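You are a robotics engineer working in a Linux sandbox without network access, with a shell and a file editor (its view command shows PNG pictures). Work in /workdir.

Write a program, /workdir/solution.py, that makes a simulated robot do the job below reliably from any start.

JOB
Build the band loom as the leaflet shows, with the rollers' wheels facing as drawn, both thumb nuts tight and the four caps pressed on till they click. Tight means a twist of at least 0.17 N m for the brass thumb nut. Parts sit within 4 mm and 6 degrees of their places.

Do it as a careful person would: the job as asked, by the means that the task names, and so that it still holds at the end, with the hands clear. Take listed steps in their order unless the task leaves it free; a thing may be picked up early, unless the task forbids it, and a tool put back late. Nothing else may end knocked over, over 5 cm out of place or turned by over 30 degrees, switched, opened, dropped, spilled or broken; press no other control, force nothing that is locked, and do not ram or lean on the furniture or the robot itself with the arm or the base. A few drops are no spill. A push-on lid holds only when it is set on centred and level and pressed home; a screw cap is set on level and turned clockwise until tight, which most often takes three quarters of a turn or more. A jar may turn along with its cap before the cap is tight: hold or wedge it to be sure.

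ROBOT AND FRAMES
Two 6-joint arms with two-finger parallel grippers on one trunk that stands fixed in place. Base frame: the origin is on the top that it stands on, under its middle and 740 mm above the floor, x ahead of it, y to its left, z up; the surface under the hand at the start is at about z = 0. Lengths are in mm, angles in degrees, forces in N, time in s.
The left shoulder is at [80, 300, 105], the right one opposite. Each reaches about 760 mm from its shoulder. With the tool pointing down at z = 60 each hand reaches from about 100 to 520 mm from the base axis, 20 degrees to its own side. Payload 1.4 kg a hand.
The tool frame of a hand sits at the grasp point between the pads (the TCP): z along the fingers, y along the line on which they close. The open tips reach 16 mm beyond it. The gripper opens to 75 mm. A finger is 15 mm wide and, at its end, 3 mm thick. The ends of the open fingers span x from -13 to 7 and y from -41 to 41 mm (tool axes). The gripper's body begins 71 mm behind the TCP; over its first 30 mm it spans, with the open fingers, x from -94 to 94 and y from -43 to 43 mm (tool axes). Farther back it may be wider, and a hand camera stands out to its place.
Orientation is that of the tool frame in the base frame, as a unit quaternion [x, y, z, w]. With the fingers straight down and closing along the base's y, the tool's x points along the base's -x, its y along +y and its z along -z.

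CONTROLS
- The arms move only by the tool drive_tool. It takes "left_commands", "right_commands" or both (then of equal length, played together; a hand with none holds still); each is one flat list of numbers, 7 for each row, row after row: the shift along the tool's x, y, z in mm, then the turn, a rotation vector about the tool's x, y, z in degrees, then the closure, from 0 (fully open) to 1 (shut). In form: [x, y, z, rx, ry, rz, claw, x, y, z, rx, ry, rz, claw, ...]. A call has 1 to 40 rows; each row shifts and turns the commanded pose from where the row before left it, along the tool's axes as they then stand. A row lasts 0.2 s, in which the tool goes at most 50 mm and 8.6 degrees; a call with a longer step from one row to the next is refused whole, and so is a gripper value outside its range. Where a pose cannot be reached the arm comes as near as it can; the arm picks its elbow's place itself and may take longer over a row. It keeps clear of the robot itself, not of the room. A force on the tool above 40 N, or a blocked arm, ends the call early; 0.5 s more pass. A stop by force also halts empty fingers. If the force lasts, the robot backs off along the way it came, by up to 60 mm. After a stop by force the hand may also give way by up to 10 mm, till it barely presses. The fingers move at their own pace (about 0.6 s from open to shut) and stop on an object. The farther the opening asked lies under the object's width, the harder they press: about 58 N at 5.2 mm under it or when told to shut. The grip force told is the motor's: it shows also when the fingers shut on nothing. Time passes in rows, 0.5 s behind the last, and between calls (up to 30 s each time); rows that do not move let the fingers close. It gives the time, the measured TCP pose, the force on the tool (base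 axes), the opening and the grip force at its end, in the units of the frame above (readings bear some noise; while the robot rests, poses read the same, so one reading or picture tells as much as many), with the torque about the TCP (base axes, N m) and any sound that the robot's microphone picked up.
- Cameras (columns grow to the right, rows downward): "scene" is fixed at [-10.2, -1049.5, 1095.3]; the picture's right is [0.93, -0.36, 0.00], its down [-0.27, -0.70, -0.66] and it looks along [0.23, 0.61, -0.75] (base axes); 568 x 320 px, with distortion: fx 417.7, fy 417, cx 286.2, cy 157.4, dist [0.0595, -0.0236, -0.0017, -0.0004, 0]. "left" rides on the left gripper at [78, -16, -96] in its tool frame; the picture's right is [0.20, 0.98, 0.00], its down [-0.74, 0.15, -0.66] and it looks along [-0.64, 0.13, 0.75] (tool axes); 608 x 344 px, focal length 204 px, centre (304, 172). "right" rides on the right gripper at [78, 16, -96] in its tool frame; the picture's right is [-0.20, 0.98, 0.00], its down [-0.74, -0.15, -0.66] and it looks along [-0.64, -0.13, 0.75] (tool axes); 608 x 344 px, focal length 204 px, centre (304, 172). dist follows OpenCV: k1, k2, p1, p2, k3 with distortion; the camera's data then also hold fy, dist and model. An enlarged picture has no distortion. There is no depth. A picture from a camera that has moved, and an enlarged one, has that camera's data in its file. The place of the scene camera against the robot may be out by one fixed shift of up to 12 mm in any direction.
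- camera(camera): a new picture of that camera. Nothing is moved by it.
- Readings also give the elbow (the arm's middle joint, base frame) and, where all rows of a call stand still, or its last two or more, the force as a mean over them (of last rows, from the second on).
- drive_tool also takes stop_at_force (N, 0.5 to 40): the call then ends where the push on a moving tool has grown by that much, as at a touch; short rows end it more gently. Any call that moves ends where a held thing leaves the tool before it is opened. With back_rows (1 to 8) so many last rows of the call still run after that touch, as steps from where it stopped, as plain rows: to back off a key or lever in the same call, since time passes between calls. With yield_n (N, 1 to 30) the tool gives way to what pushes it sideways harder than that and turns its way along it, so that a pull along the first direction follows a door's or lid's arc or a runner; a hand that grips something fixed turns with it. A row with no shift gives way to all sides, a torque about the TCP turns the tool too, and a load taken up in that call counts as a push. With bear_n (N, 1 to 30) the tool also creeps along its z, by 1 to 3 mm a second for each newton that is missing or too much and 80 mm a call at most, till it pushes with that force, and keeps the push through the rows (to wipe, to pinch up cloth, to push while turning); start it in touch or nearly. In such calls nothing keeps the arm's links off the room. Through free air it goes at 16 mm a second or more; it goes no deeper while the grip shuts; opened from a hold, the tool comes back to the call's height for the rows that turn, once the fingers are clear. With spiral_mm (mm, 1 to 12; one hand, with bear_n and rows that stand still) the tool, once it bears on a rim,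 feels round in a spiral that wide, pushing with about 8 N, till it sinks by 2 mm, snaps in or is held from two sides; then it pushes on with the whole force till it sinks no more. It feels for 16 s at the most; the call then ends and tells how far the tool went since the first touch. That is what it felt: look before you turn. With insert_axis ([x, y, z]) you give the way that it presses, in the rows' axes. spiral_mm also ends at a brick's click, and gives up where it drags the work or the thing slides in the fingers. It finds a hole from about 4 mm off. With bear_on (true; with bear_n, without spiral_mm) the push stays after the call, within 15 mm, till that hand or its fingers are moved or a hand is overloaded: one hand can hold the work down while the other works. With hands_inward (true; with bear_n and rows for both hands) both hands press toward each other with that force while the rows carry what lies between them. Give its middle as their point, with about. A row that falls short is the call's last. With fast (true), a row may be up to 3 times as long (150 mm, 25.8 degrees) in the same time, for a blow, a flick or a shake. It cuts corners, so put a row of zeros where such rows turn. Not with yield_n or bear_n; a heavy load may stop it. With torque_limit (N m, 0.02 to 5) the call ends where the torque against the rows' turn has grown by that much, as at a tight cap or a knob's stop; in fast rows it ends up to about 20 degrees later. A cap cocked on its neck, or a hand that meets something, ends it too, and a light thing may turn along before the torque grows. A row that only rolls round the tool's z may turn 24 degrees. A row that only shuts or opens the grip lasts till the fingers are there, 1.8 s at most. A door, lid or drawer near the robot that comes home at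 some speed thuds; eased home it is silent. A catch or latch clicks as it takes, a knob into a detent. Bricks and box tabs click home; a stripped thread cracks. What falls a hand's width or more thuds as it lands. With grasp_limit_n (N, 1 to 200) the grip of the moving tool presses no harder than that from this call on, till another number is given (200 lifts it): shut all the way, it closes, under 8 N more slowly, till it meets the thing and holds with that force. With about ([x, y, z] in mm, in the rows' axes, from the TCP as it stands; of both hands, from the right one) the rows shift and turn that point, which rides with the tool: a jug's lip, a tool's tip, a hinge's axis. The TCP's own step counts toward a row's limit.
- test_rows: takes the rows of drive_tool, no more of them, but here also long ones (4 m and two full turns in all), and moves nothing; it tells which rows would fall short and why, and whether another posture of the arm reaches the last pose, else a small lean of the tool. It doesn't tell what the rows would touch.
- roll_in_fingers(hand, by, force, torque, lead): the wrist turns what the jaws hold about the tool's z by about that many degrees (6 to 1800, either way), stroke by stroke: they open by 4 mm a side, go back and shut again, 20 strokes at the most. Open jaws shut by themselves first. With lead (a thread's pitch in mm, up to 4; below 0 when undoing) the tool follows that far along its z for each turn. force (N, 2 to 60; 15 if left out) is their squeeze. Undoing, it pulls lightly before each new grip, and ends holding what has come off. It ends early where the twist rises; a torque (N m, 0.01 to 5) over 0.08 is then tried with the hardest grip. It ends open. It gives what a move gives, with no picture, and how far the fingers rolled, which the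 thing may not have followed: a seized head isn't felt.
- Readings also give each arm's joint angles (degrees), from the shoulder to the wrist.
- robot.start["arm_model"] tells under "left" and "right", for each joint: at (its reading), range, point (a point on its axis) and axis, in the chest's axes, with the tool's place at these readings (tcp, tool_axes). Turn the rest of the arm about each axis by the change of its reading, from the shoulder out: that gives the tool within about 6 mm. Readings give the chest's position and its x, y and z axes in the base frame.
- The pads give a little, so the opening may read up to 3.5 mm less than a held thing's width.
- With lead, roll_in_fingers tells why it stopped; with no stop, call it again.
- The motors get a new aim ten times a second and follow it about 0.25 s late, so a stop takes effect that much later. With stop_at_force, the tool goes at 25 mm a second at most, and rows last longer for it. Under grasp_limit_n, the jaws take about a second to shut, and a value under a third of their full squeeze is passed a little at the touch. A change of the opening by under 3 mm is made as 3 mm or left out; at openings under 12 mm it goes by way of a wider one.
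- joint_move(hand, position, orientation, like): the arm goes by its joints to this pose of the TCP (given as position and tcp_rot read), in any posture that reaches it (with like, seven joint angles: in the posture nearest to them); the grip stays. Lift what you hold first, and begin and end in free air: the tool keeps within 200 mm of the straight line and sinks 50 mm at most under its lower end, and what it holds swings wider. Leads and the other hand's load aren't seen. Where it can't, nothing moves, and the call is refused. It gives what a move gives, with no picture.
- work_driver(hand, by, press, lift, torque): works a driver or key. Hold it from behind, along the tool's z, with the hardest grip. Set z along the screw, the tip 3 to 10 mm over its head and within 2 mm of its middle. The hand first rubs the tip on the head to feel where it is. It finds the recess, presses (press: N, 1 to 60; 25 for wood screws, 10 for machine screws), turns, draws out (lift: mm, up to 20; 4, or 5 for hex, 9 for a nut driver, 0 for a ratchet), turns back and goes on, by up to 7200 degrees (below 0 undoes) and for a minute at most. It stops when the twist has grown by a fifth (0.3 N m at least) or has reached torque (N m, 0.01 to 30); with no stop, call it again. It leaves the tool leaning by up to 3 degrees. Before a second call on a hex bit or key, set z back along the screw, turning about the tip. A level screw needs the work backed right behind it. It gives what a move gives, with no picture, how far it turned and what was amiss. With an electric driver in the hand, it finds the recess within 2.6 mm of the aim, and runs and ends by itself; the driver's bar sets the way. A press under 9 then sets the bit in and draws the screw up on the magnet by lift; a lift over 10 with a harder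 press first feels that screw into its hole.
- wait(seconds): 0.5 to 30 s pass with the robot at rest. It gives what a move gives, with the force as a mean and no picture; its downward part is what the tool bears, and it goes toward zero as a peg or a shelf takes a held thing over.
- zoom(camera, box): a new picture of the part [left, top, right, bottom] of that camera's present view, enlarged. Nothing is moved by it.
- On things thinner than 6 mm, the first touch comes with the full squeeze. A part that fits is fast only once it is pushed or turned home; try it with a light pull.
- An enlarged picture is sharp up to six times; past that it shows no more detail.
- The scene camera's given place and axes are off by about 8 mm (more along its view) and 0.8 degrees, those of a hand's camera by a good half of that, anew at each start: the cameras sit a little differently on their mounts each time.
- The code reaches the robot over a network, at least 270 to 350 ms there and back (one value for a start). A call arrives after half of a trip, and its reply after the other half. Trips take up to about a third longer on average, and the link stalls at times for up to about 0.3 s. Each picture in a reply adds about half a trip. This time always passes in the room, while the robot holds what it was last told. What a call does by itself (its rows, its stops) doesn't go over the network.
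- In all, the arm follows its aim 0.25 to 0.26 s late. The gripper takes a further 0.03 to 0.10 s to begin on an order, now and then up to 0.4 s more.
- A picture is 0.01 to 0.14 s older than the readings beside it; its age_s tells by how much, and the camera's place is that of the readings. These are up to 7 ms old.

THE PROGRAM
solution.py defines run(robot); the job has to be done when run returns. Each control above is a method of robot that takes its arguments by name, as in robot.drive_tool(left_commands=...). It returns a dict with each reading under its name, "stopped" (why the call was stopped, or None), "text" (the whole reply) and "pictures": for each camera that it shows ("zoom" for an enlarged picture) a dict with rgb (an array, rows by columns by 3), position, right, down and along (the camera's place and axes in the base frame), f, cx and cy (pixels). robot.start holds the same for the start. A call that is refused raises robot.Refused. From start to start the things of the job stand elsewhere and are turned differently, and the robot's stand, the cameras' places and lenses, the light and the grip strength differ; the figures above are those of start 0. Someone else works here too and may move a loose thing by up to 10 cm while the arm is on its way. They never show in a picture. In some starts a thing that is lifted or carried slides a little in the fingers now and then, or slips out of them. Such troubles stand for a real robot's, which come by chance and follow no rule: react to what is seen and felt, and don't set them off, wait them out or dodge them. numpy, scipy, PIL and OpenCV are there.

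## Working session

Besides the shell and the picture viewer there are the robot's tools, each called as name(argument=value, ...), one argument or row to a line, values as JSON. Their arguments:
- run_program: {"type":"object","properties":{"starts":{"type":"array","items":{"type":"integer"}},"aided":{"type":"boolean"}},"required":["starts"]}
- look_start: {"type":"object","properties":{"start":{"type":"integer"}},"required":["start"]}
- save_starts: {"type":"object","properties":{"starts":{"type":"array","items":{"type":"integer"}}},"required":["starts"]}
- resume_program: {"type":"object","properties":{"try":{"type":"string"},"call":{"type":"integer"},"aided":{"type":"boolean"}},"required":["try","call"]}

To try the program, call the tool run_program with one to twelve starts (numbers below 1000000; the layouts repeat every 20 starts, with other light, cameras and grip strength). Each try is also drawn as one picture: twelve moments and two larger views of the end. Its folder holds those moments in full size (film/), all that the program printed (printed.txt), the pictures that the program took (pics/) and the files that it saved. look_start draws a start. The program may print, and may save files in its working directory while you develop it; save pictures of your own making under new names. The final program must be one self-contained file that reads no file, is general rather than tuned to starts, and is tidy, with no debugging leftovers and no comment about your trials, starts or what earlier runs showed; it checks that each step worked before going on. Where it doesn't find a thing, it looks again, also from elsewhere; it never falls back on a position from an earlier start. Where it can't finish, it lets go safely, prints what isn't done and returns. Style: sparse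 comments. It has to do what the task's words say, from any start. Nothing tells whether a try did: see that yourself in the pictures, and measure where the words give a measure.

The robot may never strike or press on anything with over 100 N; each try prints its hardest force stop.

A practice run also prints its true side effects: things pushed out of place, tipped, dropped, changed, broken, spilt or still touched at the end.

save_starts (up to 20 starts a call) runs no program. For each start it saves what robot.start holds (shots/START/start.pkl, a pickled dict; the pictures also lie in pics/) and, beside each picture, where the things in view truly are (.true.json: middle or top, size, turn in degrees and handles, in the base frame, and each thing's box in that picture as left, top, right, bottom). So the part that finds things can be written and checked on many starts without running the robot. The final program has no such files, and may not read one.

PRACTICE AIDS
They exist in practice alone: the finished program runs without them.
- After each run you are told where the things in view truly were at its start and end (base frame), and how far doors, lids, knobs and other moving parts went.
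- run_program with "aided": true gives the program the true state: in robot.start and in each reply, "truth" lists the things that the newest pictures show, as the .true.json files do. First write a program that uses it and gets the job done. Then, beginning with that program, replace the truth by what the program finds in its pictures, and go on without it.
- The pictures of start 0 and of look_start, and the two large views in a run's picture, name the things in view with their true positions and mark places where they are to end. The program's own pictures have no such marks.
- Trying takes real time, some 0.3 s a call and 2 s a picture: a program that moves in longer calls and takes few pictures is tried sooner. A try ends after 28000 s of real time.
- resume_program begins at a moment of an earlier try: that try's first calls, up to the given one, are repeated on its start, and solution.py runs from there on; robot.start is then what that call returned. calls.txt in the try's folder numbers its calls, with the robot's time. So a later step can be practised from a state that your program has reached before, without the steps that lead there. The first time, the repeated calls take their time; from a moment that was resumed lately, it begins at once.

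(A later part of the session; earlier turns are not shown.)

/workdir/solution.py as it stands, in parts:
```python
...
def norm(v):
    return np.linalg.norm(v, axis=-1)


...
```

run_program(
  starts=[1100,1103,1105,1106,1113,1114,1115,1116,1117,1119,1130,1135],
)

```text
start 1100: the program ran to its end; ended at 1680 s after 1099 calls; force stops 0; side effects: none; picture: runs/050_start1100/film.png
truly, at the start (base frame, mm): notched loom post middle [272.0, 159.0, 54.0], turned -94.0 degrees; notched loom post middle [337.0, 155.0, 54.0], turned -94.0 degrees; notched loom post middle [267.0, 77.0, 54.0], turned -94.0 degrees; notched loom post middle [332.0, 73.0, 54.0], turned -94.0 degrees; green cloth roller middle [326.0, -438.0, 30.0], turned -90.0 degrees; red warp roller middle [326.0, -510.0, 30.0], turned -90.0 degrees; white warp comb middle [441.0, 59.0, 47.0], turned -94.0 degrees; orange card pack middle [436.0, 144.0, 37.0], turned -94.0 degrees; brown clamp bar middle [267.0, -613.0, 6.0], turned 95.0 degrees; black post cap middle [457.0, -64.0, 10.0], turned 93.0 degrees; black post cap middle [202.0, -182.0, 10.0], turned -66.0 degrees; black post cap middle [468.0, -285.0, 10.0], turned 172.0 degrees; black post cap middle [451.0, -616.0, 10.0], turned -23.0 degrees; brass thumb nut middle [484.0, -528.0, 15.0], turned 149.0 degrees; brass thumb nut middle [551.0, -555.0, 7.0], turned -97.0 degrees; wooden top ring middle [442.0, 330.0, 22.0], turned -90.0 degrees
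truly, at the end (base frame, mm): notched loom post middle [378.0, -54.0, 55.0], turned -90.0 degrees; notched loom post middle [286.0, -54.0, 55.0], turned -90.0 degrees; notched loom post middle [378.0, -324.0, 55.0], turned -90.0 degrees; notched loom post middle [286.0, -324.0, 55.0], turned -90.0 degrees; green cloth roller middle [328.0, -54.0, 67.0], turned -89.0 degrees; red warp roller middle [328.0, -325.0, 67.0], turned -90.0 degrees; white warp comb middle [332.0, -263.0, 48.0], turned -90.0 degrees; orange card pack middle [332.0, -197.0, 38.0], turned -90.0 degrees; brown clamp bar middle [333.0, -123.0, 73.0], turned 90.0 degrees; black post cap middle [378.0, -54.0, 102.0], turned 90.0 degrees; black post cap middle [286.0, -54.0, 102.0], turned -90.0 degrees; black post cap middle [378.0, -324.0, 102.0], turned 90.0 degrees; black post cap middle [286.0, -324.0, 102.0], turned -90.0 degrees; brass thumb nut middle [366.0, -123.0, 85.0], turned -70.0 degrees; brass thumb nut middle [298.0, -123.0, 85.0], turned 8.0 degrees; brass candle cup middle [332.0, 365.0, 25.0], turned -90.0 degrees
truly, parts that move: teal kit box left front ear turns from 90 (shut) to 0 (open) degrees: -0 at the start, -0 to -0 on the way, -0 at the end; teal kit box left side turns from 90 (shut) to 0 (open) degrees: 0 at the start, 0 to 0 on the way, 0 at the end; teal kit box left lid wing turns from 90 (shut) to 0 (open) degrees: 0 at the start, 0 to 0 on the way, 0 at the end
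The loom is built.

start 1103: the program ran to its end; ended at 1796 s after 1146 calls; force stops 0; side effects: none; picture: runs/050_start1103/film.png
truly, at the start (base frame, mm): notched loom post middle [240.0, 164.0, 54.0], turned -91.0 degrees; notched loom post middle [305.0, 163.0, 54.0], turned -91.0 degrees; notched loom post middle [238.0, 82.0, 54.0], turned -91.0 degrees; notched loom post middle [303.0, 81.0, 54.0], turned -91.0 degrees; green cloth roller middle [326.0, -438.0, 30.0], turned -90.0 degrees; red warp roller middle [326.0, -510.0, 30.0], turned -90.0 degrees; white warp comb middle [413.0, 71.0, 47.0], turned -91.0 degrees; orange card pack middle [405.0, 155.0, 37.0], turned -91.0 degrees; brown clamp bar middle [198.0, -355.0, 6.0], turned -45.0 degrees; black post cap middle [439.0, -13.0, 10.0], turned 0.0 degrees; black post cap middle [430.0, -336.0, 10.0], turned 45.0 degrees; black post cap middle [489.0, -175.0, 10.0], turned 23.0 degrees; black post cap middle [466.0, -275.0, 10.0], turned -61.0 degrees; brass thumb nut middle [345.0, -386.0, 9.0], turned -11.0 degrees; brass thumb nut middle [378.0, -612.0, 7.0], turned -71.0 degrees; wooden top ring middle [442.0, 330.0, 22.0], turned -90.0 degrees
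truly, at the end (base frame, mm): notched loom post middle [375.0, -57.0, 55.0], turned -90.0 degrees; notched loom post middle [284.0, -57.0, 55.0], turned -90.0 degrees; notched loom post middle [377.0, -327.0, 55.0], turned -90.0 degrees; notched loom post middle [285.0, -327.0, 55.0], turned -90.0 degrees; green cloth roller middle [325.0, -57.0, 67.0], turned -90.0 degrees; red warp roller middle [326.0, -327.0, 67.0], turned -90.0 degrees; white warp comb middle [331.0, -266.0, 48.0], turned -90.0 degrees; orange card pack middle [330.0, -200.0, 38.0], turned -91.0 degrees; brown clamp bar middle [329.0, -125.0, 73.0], turned -90.0 degrees; black post cap middle [375.0, -57.0, 102.0], turned 90.0 degrees; black post cap middle [285.0, -327.0, 102.0], turned 90.0 degrees; black post cap middle [284.0, -57.0, 102.0], turned 90.0 degrees; black post cap middle [377.0, -327.0, 102.0], turned -90.0 degrees; brass thumb nut middle [364.0, -126.0, 85.0], turned -28.0 degrees; brass thumb nut middle [296.0, -126.0, 85.0], turned -168.0 degrees; brass candle cup middle [332.0, 365.0, 25.0], turned -90.0 degrees
truly, parts that move: teal kit box left back ear turns from 90 (shut) to 0 (open) degrees: 0 at the start, 0 to 0 on the way, 0 at the end
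Trying the nut again: the nut lies otherwise than planned
Trying the cap again: the cap is not where it was
The loom is built.

start 1105: the program ran to its end; ended at 1677 s after 1073 calls; force stops 0; side effects: none; picture: runs/050_start1105/film.png
truly, at the start (base frame, mm): notched loom post middle [256.0, 329.0, 54.0], turned -87.0 degrees; notched loom post middle [321.0, 332.0, 54.0], turned -87.0 degrees; notched loom post middle [261.0, 247.0, 54.0], turned -87.0 degrees; notched loom post middle [326.0, 250.0, 54.0], turned -87.0 degrees; green cloth roller middle [312.0, -271.0, 30.0], turned -106.0 degrees; red warp roller middle [293.0, -340.0, 30.0], turned -106.0 degrees; white warp comb middle [436.0, 249.0, 47.0], turned -87.0 degrees; orange card pack middle [421.0, 333.0, 37.0], turned -87.0 degrees; brown clamp bar middle [443.0, -309.0, 14.0], turned -106.0 degrees; black post cap middle [209.0, 53.0, 10.0], turned 22.0 degrees; black post cap middle [488.0, 108.0, 10.0], turned 171.0 degrees; black post cap middle [459.0, 22.0, 10.0], turned 19.0 degrees; black post cap middle [563.0, -376.0, 10.0], turned -140.0 degrees; brass thumb nut middle [507.0, -57.0, 7.0], turned -53.0 degrees; brass thumb nut middle [439.0, -55.0, 7.0], turned 97.0 degrees; blue parts rack middle [364.0, 293.0, 10.0], turned -87.0 degrees
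truly, at the end (base frame, mm): notched loom post middle [284.0, 145.0, 55.0], turned -90.0 degrees; notched loom post middle [376.0, 146.0, 55.0], turned -90.0 degrees; notched loom post middle [286.0, -125.0, 55.0], turned -90.0 degrees; notched loom post middle [377.0, -125.0, 55.0], turned -90.0 degrees; green cloth roller middle [325.0, 145.0, 67.0], turned -90.0 degrees; red warp roller middle [326.0, -125.0, 67.0], turned -89.0 degrees; white warp comb middle [332.0, -64.0, 48.0], turned -89.0 degrees; orange card pack middle [331.0, 3.0, 38.0], turned -90.0 degrees; brown clamp bar middle [330.0, 77.0, 73.0], turned -89.0 degrees; black post cap middle [284.0, 145.0, 102.0], turned 90.0 degrees; black post cap middle [376.0, 146.0, 102.0], turned 90.0 degrees; black post cap middle [377.0, -125.0, 102.0], turned 90.0 degrees; black post cap middle [286.0, -125.0, 102.0], turned -90.0 degrees; brass thumb nut middle [296.0, 76.0, 85.0], turned 60.0 degrees; brass thumb nut middle [364.0, 77.0, 85.0], turned 108.0 degrees; blue parts board middle [356.0, -321.0, 16.0], turned -106.0 degrees
truly, parts that move: teal kit box left back ear turns from 90 (shut) to 0 (open) degrees: 0 at the start, 0 to 0 on the way, 0 at the end; teal kit box left side turns from 90 (shut) to 0 (open) degrees: 0 at the start, 0 to 0 on the way, 0 at the end; teal kit box left lid wing turns from 90 (shut) to 0 (open) degrees: 0 at the start, 0 to 0 on the way, 0 at the end; teal kit box left front ear turns from 90 (shut) to 0 (open) degrees: -0 at the start, -0 to -0 on the way, -0 at the end
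The loom is built.

start 1106: the program ran to its end; ended at 1754 s after 1131 calls; force stops 0; side effects: none; picture: runs/050_start1106/film.png
truly, at the start (base frame, mm): notched loom post middle [247.0, 245.0, 54.0], turned -94.0 degrees; notched loom post middle [312.0, 241.0, 54.0], turned -94.0 degrees; notched loom post middle [242.0, 163.0, 54.0], turned -94.0 degrees; notched loom post middle [307.0, 159.0, 54.0], turned -94.0 degrees; green cloth roller middle [245.0, -327.0, 30.0], turned -89.0 degrees; red warp roller middle [245.0, -399.0, 30.0], turned -89.0 degrees; white warp comb middle [416.0, 145.0, 47.0], turned -94.0 degrees; orange card pack middle [412.0, 229.0, 37.0], turned -94.0 degrees; brown clamp bar middle [467.0, -76.0, 6.0], turned -165.0 degrees; black post cap middle [428.0, 39.0, 10.0], turned -4.0 degrees; black post cap middle [128.0, -100.0, 10.0], turned 36.0 degrees; black post cap middle [444.0, -217.0, 10.0], turned 11.0 degrees; black post cap middle [503.0, -224.0, 10.0], turned 129.0 degrees; brass thumb nut middle [349.0, -532.0, 7.0], turned 84.0 degrees; brass thumb nut middle [425.0, -483.0, 7.0], turned 88.0 degrees; green round bead middle [332.0, 375.0, 17.0], turned -90.0 degrees
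truly, at the end (base frame, mm): notched loom post middle [378.0, 46.0, 55.0], turned -90.0 degrees; notched loom post middle [286.0, 47.0, 55.0], turned -90.0 degrees; notched loom post middle [378.0, -223.0, 55.0], turned -90.0 degrees; notched loom post middle [286.0, -223.0, 55.0], turned -90.0 degrees; green cloth roller middle [326.0, 46.0, 67.0], turned -90.0 degrees; red warp roller middle [326.0, -223.0, 67.0], turned -90.0 degrees; white warp comb middle [332.0, -162.0, 48.0], turned -90.0 degrees; orange card pack middle [332.0, -96.0, 38.0], turned -90.0 degrees; brown clamp bar middle [332.0, -22.0, 73.0], turned 90.0 degrees; black post cap middle [378.0, 46.0, 102.0], turned -90.0 degrees; black post cap middle [286.0, 47.0, 102.0], turned 90.0 degrees; black post cap middle [378.0, -223.0, 102.0], turned -91.0 degrees; black post cap middle [286.0, -223.0, 102.0], turned -90.0 degrees; brass thumb nut middle [298.0, -22.0, 85.0], turned -139.0 degrees; brass thumb nut middle [366.0, -22.0, 85.0], turned -123.0 degrees; brass dome nut middle [274.0, 375.0, 17.0], turned 90.0 degrees
truly, parts that move: teal kit box left side turns from 90 (shut) to 0 (open) degrees: 0 at the start, 0 to 0 on the way, 0 at the end; teal kit box left back ear turns from 90 (shut) to 0 (open) degrees: 0 at the start, 0 to 0 on the way, 0 at the end
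Trying the comb again: the comb does not seem to sit right
The loom is built.

start 1113: the program ran to its end; ended at 1677 s after 1099 calls; force stops 0; side effects: none; picture: runs/050_start1113/film.png
truly, at the start (base frame, mm): notched loom post middle [271.0, 250.0, 54.0], turned -92.0 degrees; notched loom post middle [336.0, 248.0, 54.0], turned -92.0 degrees; notched loom post middle [268.0, 168.0, 54.0], turned -92.0 degrees; notched loom post middle [333.0, 166.0, 54.0], turned -92.0 degrees; green cloth roller middle [326.0, -338.0, 30.0], turned -90.0 degrees; red warp roller middle [326.0, -410.0, 30.0], turned -90.0 degrees; white warp comb middle [442.0, 155.0, 47.0], turned -92.0 degrees; orange card pack middle [436.0, 239.0, 37.0], turned -92.0 degrees; brown clamp bar middle [462.0, -339.0, 14.0], turned -90.0 degrees; black post cap middle [486.0, -251.0, 10.0], turned -129.0 degrees; black post cap middle [436.0, -180.0, 10.0], turned 65.0 degrees; black post cap middle [486.0, -125.0, 10.0], turned -148.0 degrees; brass thumb nut middle [304.0, -520.0, 7.0], turned 148.0 degrees; brass thumb nut middle [494.0, 33.0, 7.0], turned -101.0 degrees; blue parts board middle [382.0, -375.0, 16.0], turned -90.0 degrees; green round bead middle [332.0, 375.0, 17.0], turned -90.0 degrees
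truly, at the end (base frame, mm): notched loom post middle [376.0, 44.0, 55.0], turned -90.0 degrees; notched loom post middle [284.0, 44.0, 55.0], turned -90.0 degrees; notched loom post middle [378.0, -225.0, 55.0], turned -89.0 degrees; notched loom post middle [286.0, -226.0, 55.0], turned -90.0 degrees; green cloth roller middle [325.0, 44.0, 67.0], turned -89.0 degrees; red warp roller middle [325.0, -226.0, 67.0], turned -89.0 degrees; white warp comb middle [331.0, -165.0, 48.0], turned -90.0 degrees; orange card pack middle [331.0, -98.0, 38.0], turned -90.0 degrees; brown clamp bar middle [330.0, -25.0, 73.0], turned -90.0 degrees; black post cap middle [286.0, -226.0, 102.0], turned -89.0 degrees; black post cap middle [284.0, 44.0, 102.0], turned -89.0 degrees; black post cap middle [378.0, -225.0, 102.0], turned 91.0 degrees; black post cap middle [376.0, 44.0, 102.0], turned -89.0 degrees; brass thumb nut middle [296.0, -25.0, 85.0], turned 11.0 degrees; brass thumb nut middle [364.0, -25.0, 85.0], turned -77.0 degrees; green round bead middle [332.0, 375.0, 17.0], turned -90.0 degrees
truly, parts that move: teal kit box left side turns from 90 (shut) to 0 (open) degrees: 0 at the start, 0 to 0 on the way, 0 at the end; teal kit box left front ear turns from 90 (shut) to 0 (open) degrees: -0 at the start, -0 to -0 on the way, -0 at the end; teal kit box left back ear turns from 90 (shut) to 0 (open) degrees: 0 at the start, 0 to 0 on the way, 0 at the end
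The loom is built.

start 1114: the program ran to its end; ended at 1599 s after 989 calls; force stops 0; side effects: none; picture: runs/050_start1114/film.png
truly, at the start (base frame, mm): notched loom post middle [262.0, 318.0, 54.0], turned -95.0 degrees; notched loom post middle [326.0, 312.0, 54.0], turned -95.0 degrees; notched loom post middle [254.0, 236.0, 54.0], turned -95.0 degrees; notched loom post middle [319.0, 230.0, 54.0], turned -95.0 degrees; green cloth roller middle [326.0, -288.0, 30.0], turned -90.0 degrees; red warp roller middle [326.0, -360.0, 30.0], turned -90.0 degrees; white warp comb middle [427.0, 213.0, 47.0], turned -95.0 degrees; orange card pack middle [425.0, 297.0, 37.0], turned -95.0 degrees; brown clamp bar middle [493.0, -144.0, 6.0], turned -16.0 degrees; black post cap middle [484.0, 60.0, 10.0], turned -118.0 degrees; black post cap middle [429.0, 22.0, 10.0], turned 51.0 degrees; black post cap middle [436.0, -192.0, 10.0], turned -77.0 degrees; black post cap middle [189.0, -56.0, 10.0], turned 55.0 degrees; brass thumb nut middle [463.0, -37.0, 7.0], turned 62.0 degrees; brass thumb nut middle [289.0, -468.0, 7.0], turned -117.0 degrees; blue parts board middle [382.0, -325.0, 16.0], turned -90.0 degrees
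truly, at the end (base frame, mm): notched loom post middle [379.0, 96.0, 55.0], turned -90.0 degrees; notched loom post middle [287.0, 96.0, 55.0], turned -90.0 degrees; notched loom post middle [378.0, -175.0, 55.0], turned -90.0 degrees; notched loom post middle [286.0, -174.0, 55.0], turned -90.0 degrees; green cloth roller middle [328.0, 96.0, 67.0], turned -90.0 degrees; red warp roller middle [327.0, -175.0, 67.0], turned -90.0 degrees; white warp comb middle [332.0, -113.0, 48.0], turned -90.0 degrees; orange card pack middle [333.0, -47.0, 38.0], turned -90.0 degrees; brown clamp bar middle [333.0, 26.0, 73.0], turned -90.0 degrees; black post cap middle [379.0, 96.0, 102.0], turned -91.0 degrees; black post cap middle [287.0, 96.0, 102.0], turned -90.0 degrees; black post cap middle [286.0, -174.0, 102.0], turned -90.0 degrees; black post cap middle [378.0, -175.0, 102.0], turned 89.0 degrees; brass thumb nut middle [367.0, 27.0, 85.0], turned 155.0 degrees; brass thumb nut middle [299.0, 27.0, 85.0], turned 8.0 degrees; green round bead middle [332.0, 425.0, 17.0], turned -90.0 degrees
truly, parts that move: teal kit box left lid wing turns from 90 (shut) to 0 (open) degrees: 0 at the start, 0 to 0 on the way, 0 at the end; teal kit box left back ear turns from 90 (shut) to 0 (open) degrees: 0 at the start, 0 to 0 on the way, 0 at the end; teal kit box left side turns from 90 (shut) to 0 (open) degrees: 0 at the start, 0 to 0 on the way, 0 at the end; teal kit box left front ear turns from 90 (shut) to 0 (open) degrees: -0 at the start, -0 to -0 on the way, -0 at the end
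The loom is built.

start 1115: the program ran to its end; ended at 1773 s after 1272 calls; force stops 0; side effects: none; picture: runs/050_start1115/film.png
truly, at the start (base frame, mm): notched loom post middle [171.0, 205.0, 54.0], turned -90.0 degrees; notched loom post middle [236.0, 205.0, 54.0], turned -90.0 degrees; notched loom post middle [171.0, 123.0, 54.0], turned -90.0 degrees; notched loom post middle [236.0, 123.0, 54.0], turned -90.0 degrees; green cloth roller middle [195.0, -421.0, 30.0], turned -83.0 degrees; red warp roller middle [204.0, -492.0, 30.0], turned -83.0 degrees; white warp comb middle [346.0, 116.0, 47.0], turned -90.0 degrees; orange card pack middle [336.0, 200.0, 37.0], turned -90.0 degrees; brown clamp bar middle [408.0, -175.0, 6.0], turned 2.0 degrees; black post cap middle [133.0, -189.0, 10.0], turned -97.0 degrees; black post cap middle [394.0, -34.0, 10.0], turned -137.0 degrees; black post cap middle [342.0, -96.0, 10.0], turned 106.0 degrees; black post cap middle [87.0, -70.0, 10.0], turned -161.0 degrees; brass thumb nut middle [341.0, -391.0, 15.0], turned -138.0 degrees; brass thumb nut middle [348.0, -228.0, 7.0], turned 121.0 degrees; wooden top ring middle [342.0, 380.0, 22.0], turned -90.0 degrees
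truly, at the end (base frame, mm): notched loom post middle [186.0, -3.0, 55.0], turned -90.0 degrees; notched loom post middle [278.0, -3.0, 55.0], turned -90.0 degrees; notched loom post middle [279.0, -273.0, 55.0], turned -90.0 degrees; notched loom post middle [187.0, -273.0, 55.0], turned -90.0 degrees; green cloth roller middle [227.0, -3.0, 67.0], turned -90.0 degrees; red warp roller middle [228.0, -273.0, 67.0], turned -90.0 degrees; white warp comb middle [233.0, -212.0, 48.0], turned 90.0 degrees; orange card pack middle [233.0, -145.0, 38.0], turned -90.0 degrees; brown clamp bar middle [233.0, -72.0, 73.0], turned -90.0 degrees; black post cap middle [187.0, -273.0, 102.0], turned -91.0 degrees; black post cap middle [278.0, -3.0, 102.0], turned -90.0 degrees; black post cap middle [279.0, -273.0, 102.0], turned 90.0 degrees; black post cap middle [186.0, -3.0, 102.0], turned -90.0 degrees; brass thumb nut middle [198.0, -72.0, 85.0], turned 98.0 degrees; brass thumb nut middle [266.0, -72.0, 85.0], turned -101.0 degrees; wooden top ring middle [342.0, 380.0, 22.0], turned -90.0 degrees
The loom is built.

start 1116: the program ran to its end; ended at 1613 s after 1107 calls; force stops 0; side effects: none; picture: runs/050_start1116/film.png
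truly, at the start (base frame, mm): notched loom post middle [198.0, 219.0, 54.0], turned -92.0 degrees; notched loom post middle [263.0, 216.0, 54.0], turned -92.0 degrees; notched loom post middle [195.0, 137.0, 54.0], turned -92.0 degrees; notched loom post middle [260.0, 134.0, 54.0], turned -92.0 degrees; green cloth roller middle [276.0, -388.0, 30.0], turned -90.0 degrees; red warp roller middle [276.0, -460.0, 30.0], turned -90.0 degrees; white warp comb middle [369.0, 123.0, 47.0], turned -92.0 degrees; orange card pack middle [363.0, 207.0, 37.0], turned -92.0 degrees; brown clamp bar middle [415.0, -451.0, 14.0], turned 105.0 degrees; black post cap middle [457.0, -38.0, 10.0], turned 58.0 degrees; black post cap middle [455.0, -239.0, 10.0], turned -21.0 degrees; black post cap middle [381.0, -109.0, 10.0], turned 15.0 degrees; black post cap middle [162.0, -233.0, 10.0], turned -124.0 degrees; brass thumb nut middle [192.0, -572.0, 7.0], turned -27.0 degrees; brass thumb nut middle [425.0, -569.0, 7.0], turned 9.0 degrees; wooden top ring middle [392.0, 380.0, 22.0], turned -90.0 degrees
truly, at the end (base frame, mm): notched loom post middle [328.0, -4.0, 55.0], turned -90.0 degrees; notched loom post middle [236.0, -4.0, 55.0], turned -90.0 degrees; notched loom post middle [328.0, -274.0, 55.0], turned -90.0 degrees; notched loom post middle [236.0, -274.0, 55.0], turned -90.0 degrees; green cloth roller middle [278.0, -4.0, 67.0], turned -90.0 degrees; red warp roller middle [276.0, -274.0, 67.0], turned -90.0 degrees; white warp comb middle [282.0, -213.0, 48.0], turned -90.0 degrees; orange card pack middle [282.0, -147.0, 38.0], turned -90.0 degrees; brown clamp bar middle [282.0, -73.0, 73.0], turned 90.0 degrees; black post cap middle [328.0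, -4.0, 102.0], turned 90.0 degrees; black post cap middle [236.0, -274.0, 102.0], turned 89.0 degrees; black post cap middle [236.0, -4.0, 102.0], turned 90.0 degrees; black post cap middle [328.0, -274.0, 102.0], turned 89.0 degrees; brass thumb nut middle [316.0, -73.0, 85.0], turned 98.0 degrees; brass thumb nut middle [248.0, -73.0, 85.0], turned 98.0 degrees; brass candle cup middle [282.0, 415.0, 25.0], turned -90.0 degrees
truly, parts that move: teal kit box left side turns from 90 (shut) to 0 (open) degrees: 0 at the start, 0 to 0 on the way, 0 at the end; teal kit box left lid wing turns from 90 (shut) to 0 (open) degrees: 0 at the start, 0 to 0 on the way, 0 at the end
The loom is built.

start 1117: the program ran to its end; ended at 1645 s after 1136 calls; force stops 0; side effects: none; picture: runs/050_start1117/film.png
truly, at the start (base frame, mm): notched loom post middle [275.0, 166.0, 54.0], turned -92.0 degrees; notched loom post middle [340.0, 163.0, 54.0], turned -92.0 degrees; notched loom post middle [272.0, 84.0, 54.0], turned -92.0 degrees; notched loom post middle [337.0, 81.0, 54.0], turned -92.0 degrees; green cloth roller middle [307.0, -439.0, 30.0], turned -90.0 degrees; red warp roller middle [308.0, -511.0, 30.0], turned -90.0 degrees; white warp comb middle [446.0, 70.0, 47.0], turned -92.0 degrees; orange card pack middle [440.0, 155.0, 37.0], turned -92.0 degrees; brown clamp bar middle [471.0, -487.0, 14.0], turned 161.0 degrees; black post cap middle [153.0, -201.0, 10.0], turned -20.0 degrees; black post cap middle [466.0, -171.0, 10.0], turned -174.0 degrees; black post cap middle [497.0, -291.0, 10.0], turned 96.0 degrees; black post cap middle [470.0, -28.0, 10.0], turned -52.0 degrees; brass thumb nut middle [443.0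, -254.0, 7.0], turned -21.0 degrees; wooden top ring middle [442.0, 330.0, 22.0], turned -90.0 degrees; grey parts board middle [382.0, 330.0, 9.0], turned -90.0 degrees
truly, at the end (base frame, mm): notched loom post middle [377.0, -57.0, 55.0], turned -90.0 degrees; notched loom post middle [284.0, -58.0, 55.0], turned -90.0 degrees; notched loom post middle [377.0, -327.0, 55.0], turned -90.0 degrees; notched loom post middle [285.0, -327.0, 55.0], turned -90.0 degrees; green cloth roller middle [325.0, -58.0, 67.0], turned -89.0 degrees; red warp roller middle [327.0, -327.0, 67.0], turned -89.0 degrees; white warp comb middle [331.0, -266.0, 48.0], turned -90.0 degrees; orange card pack middle [331.0, -201.0, 38.0], turned -90.0 degrees; brown clamp bar middle [331.0, -126.0, 73.0], turned 89.0 degrees; black post cap middle [377.0, -327.0, 102.0], turned 91.0 degrees; black post cap middle [284.0, -58.0, 102.0], turned -90.0 degrees; black post cap middle [285.0, -327.0, 102.0], turned 91.0 degrees; black post cap middle [377.0, -57.0, 102.0], turned -90.0 degrees; brass thumb nut middle [365.0, -126.0, 85.0], turned -174.0 degrees; brass thumb nut middle [297.0, -126.0, 85.0], turned -32.0 degrees; brass candle cup middle [332.0, 365.0, 25.0], turned -90.0 degrees
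truly, parts that move: teal kit box left side turns from 90 (shut) to 0 (open) degrees: 0 at the start, 0 to 0 on the way, 0 at the end; teal kit box left front ear turns from 90 (shut) to 0 (open) degrees: -0 at the start, -0 to -0 on the way, -0 at the end
The loom is built.

start 1119: the program ran to its end; ended at 1801 s after 1189 calls; force stops 0; side effects: none; picture: runs/050_start1119/film.png
truly, at the start (base frame, mm): notched loom post middle [248.0, 164.0, 54.0], turned -96.0 degrees; notched loom post middle [313.0, 157.0, 54.0], turned -96.0 degrees; notched loom post middle [239.0, 83.0, 54.0], turned -96.0 degrees; notched loom post middle [304.0, 76.0, 54.0], turned -96.0 degrees; green cloth roller middle [244.0, -498.0, 30.0], turned -74.0 degrees; red warp roller middle [264.0, -567.0, 30.0], turned -74.0 degrees; white warp comb middle [413.0, 57.0, 47.0], turned -96.0 degrees; orange card pack middle [412.0, 141.0, 37.0], turned -96.0 degrees; brown clamp bar middle [374.0, -461.0, 14.0], turned -74.0 degrees; black post cap middle [505.0, -62.0, 10.0], turned 107.0 degrees; black post cap middle [500.0, -314.0, 10.0], turned 140.0 degrees; black post cap middle [170.0, -346.0, 10.0], turned -41.0 degrees; black post cap middle [468.0, -175.0, 10.0], turned -3.0 degrees; brass thumb nut middle [448.0, -304.0, 7.0], turned -90.0 degrees; brass thumb nut middle [497.0, -380.0, 7.0], turned -78.0 degrees; wooden top ring middle [442.0, 330.0, 22.0], turned -90.0 degrees
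truly, at the end (base frame, mm): notched loom post middle [375.0, -57.0, 55.0], turned -90.0 degrees; notched loom post middle [283.0, -58.0, 55.0], turned -90.0 degrees; notched loom post middle [377.0, -327.0, 55.0], turned -90.0 degrees; notched loom post middle [285.0, -328.0, 55.0], turned -90.0 degrees; green cloth roller middle [324.0, -58.0, 67.0], turned -90.0 degrees; red warp roller middle [325.0, -327.0, 67.0], turned -90.0 degrees; white warp comb middle [330.0, -266.0, 48.0], turned -90.0 degrees; orange card pack middle [330.0, -200.0, 38.0], turned -89.0 degrees; brown clamp bar middle [329.0, -126.0, 73.0], turned -89.0 degrees; black post cap middle [375.0, -57.0, 102.0], turned 90.0 degrees; black post cap middle [377.0, -327.0, 102.0], turned 90.0 degrees; black post cap middle [285.0, -328.0, 102.0], turned -89.0 degrees; black post cap middle [283.0, -58.0, 102.0], turned 90.0 degrees; brass thumb nut middle [364.0, -126.0, 85.0], turned 18.0 degrees; brass thumb nut middle [296.0, -127.0, 85.0], turned 162.0 degrees; brass candle cup middle [332.0, 365.0, 25.0], turned -90.0 degrees
The loom is built.

start 1130: the program ran to its end; ended at 1640 s after 1075 calls; force stops 0; side effects: none; picture: runs/050_start1130/film.png
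truly, at the start (base frame, mm): notched loom post middle [264.0, 164.0, 54.0], turned -96.0 degrees; notched loom post middle [329.0, 158.0, 54.0], turned -96.0 degrees; notched loom post middle [256.0, 83.0, 54.0], turned -96.0 degrees; notched loom post middle [321.0, 76.0, 54.0], turned -96.0 degrees; green cloth roller middle [309.0, -426.0, 30.0], turned -93.0 degrees; red warp roller middle [305.0, -498.0, 30.0], turned -93.0 degrees; white warp comb middle [430.0, 59.0, 47.0], turned -96.0 degrees; orange card pack middle [428.0, 143.0, 37.0], turned -96.0 degrees; brown clamp bar middle [444.0, -434.0, 14.0], turned -93.0 degrees; black post cap middle [498.0, -166.0, 10.0], turned 158.0 degrees; black post cap middle [468.0, -223.0, 10.0], turned 141.0 degrees; black post cap middle [461.0, -116.0, 10.0], turned -98.0 degrees; brass thumb nut middle [536.0, -599.0, 7.0], turned 120.0 degrees; brass thumb nut middle [323.0, -603.0, 7.0], turned -166.0 degrees; wooden top ring middle [442.0, 330.0, 22.0], turned -90.0 degrees; grey parts board middle [382.0, 330.0, 9.0], turned -90.0 degrees
truly, at the end (base frame, mm): notched loom post middle [379.0, -54.0, 55.0], turned -90.0 degrees; notched loom post middle [287.0, -53.0, 55.0], turned -90.0 degrees; notched loom post middle [378.0, -324.0, 55.0], turned -90.0 degrees; notched loom post middle [286.0, -323.0, 55.0], turned -90.0 degrees; green cloth roller middle [328.0, -53.0, 67.0], turned -90.0 degrees; red warp roller middle [327.0, -323.0, 67.0], turned -90.0 degrees; white warp comb middle [333.0, -263.0, 48.0], turned -90.0 degrees; orange card pack middle [333.0, -197.0, 38.0], turned -90.0 degrees; brown clamp bar middle [333.0, -122.0, 73.0], turned -90.0 degrees; black post cap middle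 [287.0, -53.0, 102.0], turned 90.0 degrees; black post cap middle [286.0, -323.0, 102.0], turned 90.0 degrees; black post cap middle [378.0, -324.0, 102.0], turned -90.0 degrees; black post cap middle [379.0, -54.0, 102.0], turned -90.0 degrees; brass thumb nut middle [299.0, -122.0, 85.0], turned -101.0 degrees; brass thumb nut middle [367.0, -123.0, 85.0], turned 38.0 degrees; brass candle cup middle [332.0, 365.0, 25.0], turned -90.0 degrees
truly, parts that move: teal kit box left side turns from 90 (shut) to 0 (open) degrees: 0 at the start, 0 to 0 on the way, 0 at the end; teal kit box left back ear turns from 90 (shut) to 0 (open) degrees: 0 at the start, 0 to 0 on the way, 0 at the end; teal kit box left lid wing turns from 90 (shut) to 0 (open) degrees: 0 at the start, 0 to 0 on the way, 0 at the end
The loom is built.

start 1135: the program ran to its end; ended at 1645 s after 1244 calls; force stops 0; side effects: none; picture: runs/050_start1135/film.png
truly, at the start (base frame, mm): notched loom post middle [171.0, 205.0, 54.0], turned -90.0 degrees; notched loom post middle [236.0, 205.0, 54.0], turned -90.0 degrees; notched loom post middle [171.0, 123.0, 54.0], turned -90.0 degrees; notched loom post middle [236.0, 123.0, 54.0], turned -90.0 degrees; green cloth roller middle [195.0, -421.0, 30.0], turned -83.0 degrees; red warp roller middle [204.0, -492.0, 30.0], turned -83.0 degrees; white warp comb middle [346.0, 116.0, 47.0], turned -90.0 degrees; orange card pack middle [336.0, 200.0, 37.0], turned -90.0 degrees; brown clamp bar middle [408.0, -175.0, 6.0], turned 2.0 degrees; black post cap middle [133.0, -189.0, 10.0], turned -97.0 degrees; black post cap middle [394.0, -34.0, 10.0], turned -137.0 degrees; black post cap middle [342.0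, -96.0, 10.0], turned 106.0 degrees; black post cap middle [87.0, -70.0, 10.0], turned -161.0 degrees; brass thumb nut middle [341.0, -391.0, 15.0], turned -138.0 degrees; brass thumb nut middle [348.0, -228.0, 7.0], turned 121.0 degrees; wooden top ring middle [342.0, 380.0, 22.0], turned -90.0 degrees
truly, at the end (base frame, mm): notched loom post middle [186.0, -7.0, 55.0], turned -90.0 degrees; notched loom post middle [278.0, -7.0, 55.0], turned -90.0 degrees; notched loom post middle [187.0, -277.0, 55.0], turned -90.0 degrees; notched loom post middle [278.0, -277.0, 55.0], turned -90.0 degrees; green cloth roller middle [227.0, -7.0, 67.0], turned -90.0 degrees; red warp roller middle [227.0, -278.0, 67.0], turned -90.0 degrees; white warp comb middle [232.0, -217.0, 48.0], turned 90.0 degrees; orange card pack middle [232.0, -150.0, 38.0], turned -90.0 degrees; brown clamp bar middle [232.0, -76.0, 73.0], turned 90.0 degrees; black post cap middle [187.0, -277.0, 102.0], turned -90.0 degrees; black post cap middle [278.0, -7.0, 102.0], turned -90.0 degrees; black post cap middle [278.0, -277.0, 102.0], turned 90.0 degrees; black post cap middle [186.0, -7.0, 102.0], turned -90.0 degrees; brass thumb nut middle [198.0, -76.0, 85.0], turned 6.0 degrees; brass thumb nut middle [266.0, -76.0, 85.0], turned -12.0 degrees; wooden top ring middle [342.0, 380.0, 22.0], turned -90.0 degrees
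The loom is built.
```

View /workdir/runs/050_start1135/film.png

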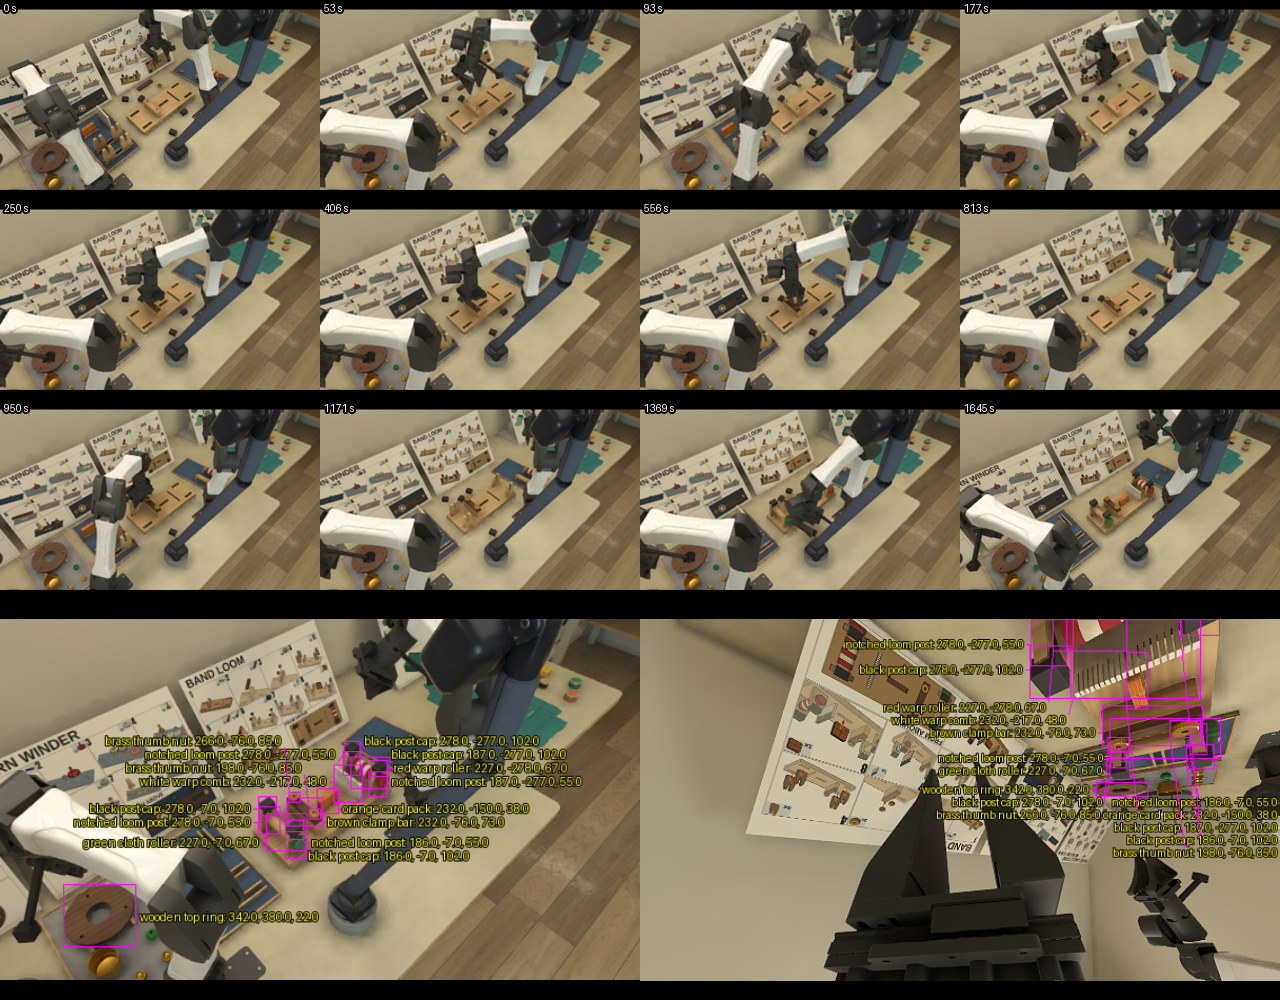

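```bash
cd /workdir; cp solution.py dev/solution_050.py; rm -rf dev/src_050; cp -r src dev/src_050; for r in runs/050_*; do echo "$r: $(tr '\n' '|' < $r/printed.txt)"; done; ls runs/050_start1106 runs/050_start1106/film; grep -nE "open\(|pickle|log\(|truth|imwrite|np\.load|#" solution.py | head -30; head -20 solution.py
```

```text
runs/050_start1100: The loom is built.|
runs/050_start1103: Trying the nut again: the nut lies otherwise than planned|Trying the cap again: the cap is not where it was|The loom is built.|
runs/050_start1105: The loom is built.|
runs/050_start1106: Trying the comb again: the comb does not seem to sit right|The loom is built.|
runs/050_start1113: The loom is built.|
runs/050_start1114: The loom is built.|
runs/050_start1115: The loom is built.|
runs/050_start1116: The loom is built.|
runs/050_start1117: The loom is built.|
runs/050_start1119: The loom is built.|
runs/050_start1130: The loom is built.|
runs/050_start1135: The loom is built.|
runs/050_start1106:
calls.txt
film
film.png
pics
printed.txt
solution.py

runs/050_start1106/film:
00_0s.png
01_43s.png
02_96s.png
03_154s.png
04_277s.png
05_400s.png
06_620s.png
07_875s.png
08_1075s.png
09_1257s.png
10_1556s.png
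11_1754s.png
623:    for out, sign in itertools.product((X, Z, -X, -Z), (1, -1)):  # both sides of the white threads
640:# Sections through a finger: z, the least x and the thickness.
712:        values = np.log(np.dstack([rgb[..., ::2] / rgb[..., 1:2], rgb.max(2)]))
727:    STIFFNESS = np.array([1400, 1400, 1400, 220, 250, 200])  # N mm for a degree
1181:STOWED = np.array([-25, -18, 98, 80, 60, -75.0])  # the cameras face the work
1514:# Where the pads may take each kind of part: their middle, the line they close on, the width there and a cost.
1524:# For parts that lie hemmed in: how far askew the fingers may close, and how far they may stay behind the pads' middle.
1797:        if norm(skid) > 4.5:  # had it landed short of the hole, it would have skidded in
1856:        elif not (hand.load.kind is COMB and level > 50 and fit.score > 0.4):  # the white comb may barely show against the table
1943:            if 3 < stroke.height() - step.entry < hand.slide():  # it has landed early, so it hangs lower than was seen
1998:    TIGHT = 0.5  # N m as read; about 0.1 of that is the wrist's own friction
"""Builds the band loom with two arms, steering by the hand cameras. Units: mm, degrees, N."""
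import contextlib
import functools
import itertools
import re

import cv2
import numpy as np
from scipy.ndimage import gaussian_filter1d
from scipy.spatial import ConvexHull
from scipy.spatial.transform import Rotation

X, Y, Z = np.eye(3)
DOWN = np.diag([-1.0, 1.0, -1.0])


def rot(axis, degrees):
    return cv2.Rodrigues(np.asarray(axis, float) * np.radians(degrees))[0]
```

```bash
cd /workdir; cat > /tmp/chk.py <<'E'
import numpy as np
# posts x4, green, red, comb, pack, bar, caps x4, nuts x2 (x, y) as reported at the end; all heights were identical
D={1100:[378,-54,286,-54,378,-324,286,-324,328,-54,328,-325,332,-263,332,-197,333,-123,378,-54,286,-54,378,-324,286,-324,366,-123,298,-123],
1103:[375,-57,284,-57,377,-327,285,-327,325,-57,326,-327,331,-266,330,-200,329,-125,375,-57,285,-327,284,-57,377,-327,364,-126,296,-126],
1105:[284,145,376,146,286,-125,377,-125,325,145,326,-125,332,-64,331,3,330,77,284,145,376,146,377,-125,286,-125,296,76,364,77],
1106:[378,46,286,47,378,-223,286,-223,326,46,326,-223,332,-162,332,-96,332,-22,378,46,286,47,378,-223,286,-223,298,-22,366,-22],
1113:[376,44,284,44,378,-225,286,-226,325,44,325,-226,331,-165,331,-98,330,-25,286,-226,284,44,378,-225,376,44,296,-25,364,-25],
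1114:[379,96,287,96,378,-175,286,-174,328,96,327,-175,332,-113,333,-47,333,26,379,96,287,96,286,-174,378,-175,367,27,299,27],
1115:[186,-3,278,-3,279,-273,187,-273,227,-3,228,-273,233,-212,233,-145,233,-72,187,-273,278,-3,279,-273,186,-3,198,-72,266,-72],
1116:[328,-4,236,-4,328,-274,236,-274,278,-4,276,-274,282,-213,282,-147,282,-73,328,-4,236,-274,236,-4,328,-274,316,-73,248,-73],
1117:[377,-57,284,-58,377,-327,285,-327,325,-58,327,-327,331,-266,331,-201,331,-126,377,-327,284,-58,285,-327,377,-57,365,-126,297,-126],
1119:[375,-57,283,-58,377,-327,285,-328,324,-58,325,-327,330,-266,330,-200,329,-126,375,-57,377,-327,285,-328,283,-58,364,-126,296,-127],
1130:[379,-54,287,-53,378,-324,286,-323,328,-53,327,-323,333,-263,333,-197,333,-122,287,-53,286,-323,378,-324,379,-54,299,-122,367,-123],
1135:[186,-7,278,-7,187,-277,278,-277,227,-7,227,-278,232,-217,232,-150,232,-76,187,-277,278,-7,278,-277,186,-7,198,-76,266,-76]}
P=[(a,b) for a in(46,-46) for b in(135,-135)]
G=[P]*4+[[(-5,135)],[(-5,-135)],[(0,-74)],[(0,-8)],[(0,66)]]+[P]*4+[[(34,66),(-34,66)]]*2
for s,v in D.items():
    p=np.array(v,float).reshape(-1,2); c=p[:4].mean(0); q=p-c
    d=q[:4][q[:4,1]>0].mean(0)-q[:4][q[:4,1]<0].mean(0); d/=np.linalg.norm(d)
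    q=q@np.array([[d[1],d[0]],[-d[0],d[1]]])
    print(s,'worst %.1f mm'%max(np.linalg.norm(np.array(g)-x,axis=1).min() for g,x in zip(G,q)))
E
python3 /tmp/chk.py; cmp solution.py runs/050_start1135/solution.py && echo "final file = tested file"
```

```text
1100 worst 1.4 mm
1103 worst 1.3 mm
1105 worst 0.9 mm
1106 worst 1.2 mm
1113 worst 2.0 mm
1114 worst 0.8 mm
1115 worst 1.1 mm
1116 worst 1.0 mm
1117 worst 1.0 mm
1119 worst 1.1 mm
1130 worst 0.9 mm
1135 worst 1.1 mm
final file = tested file
```

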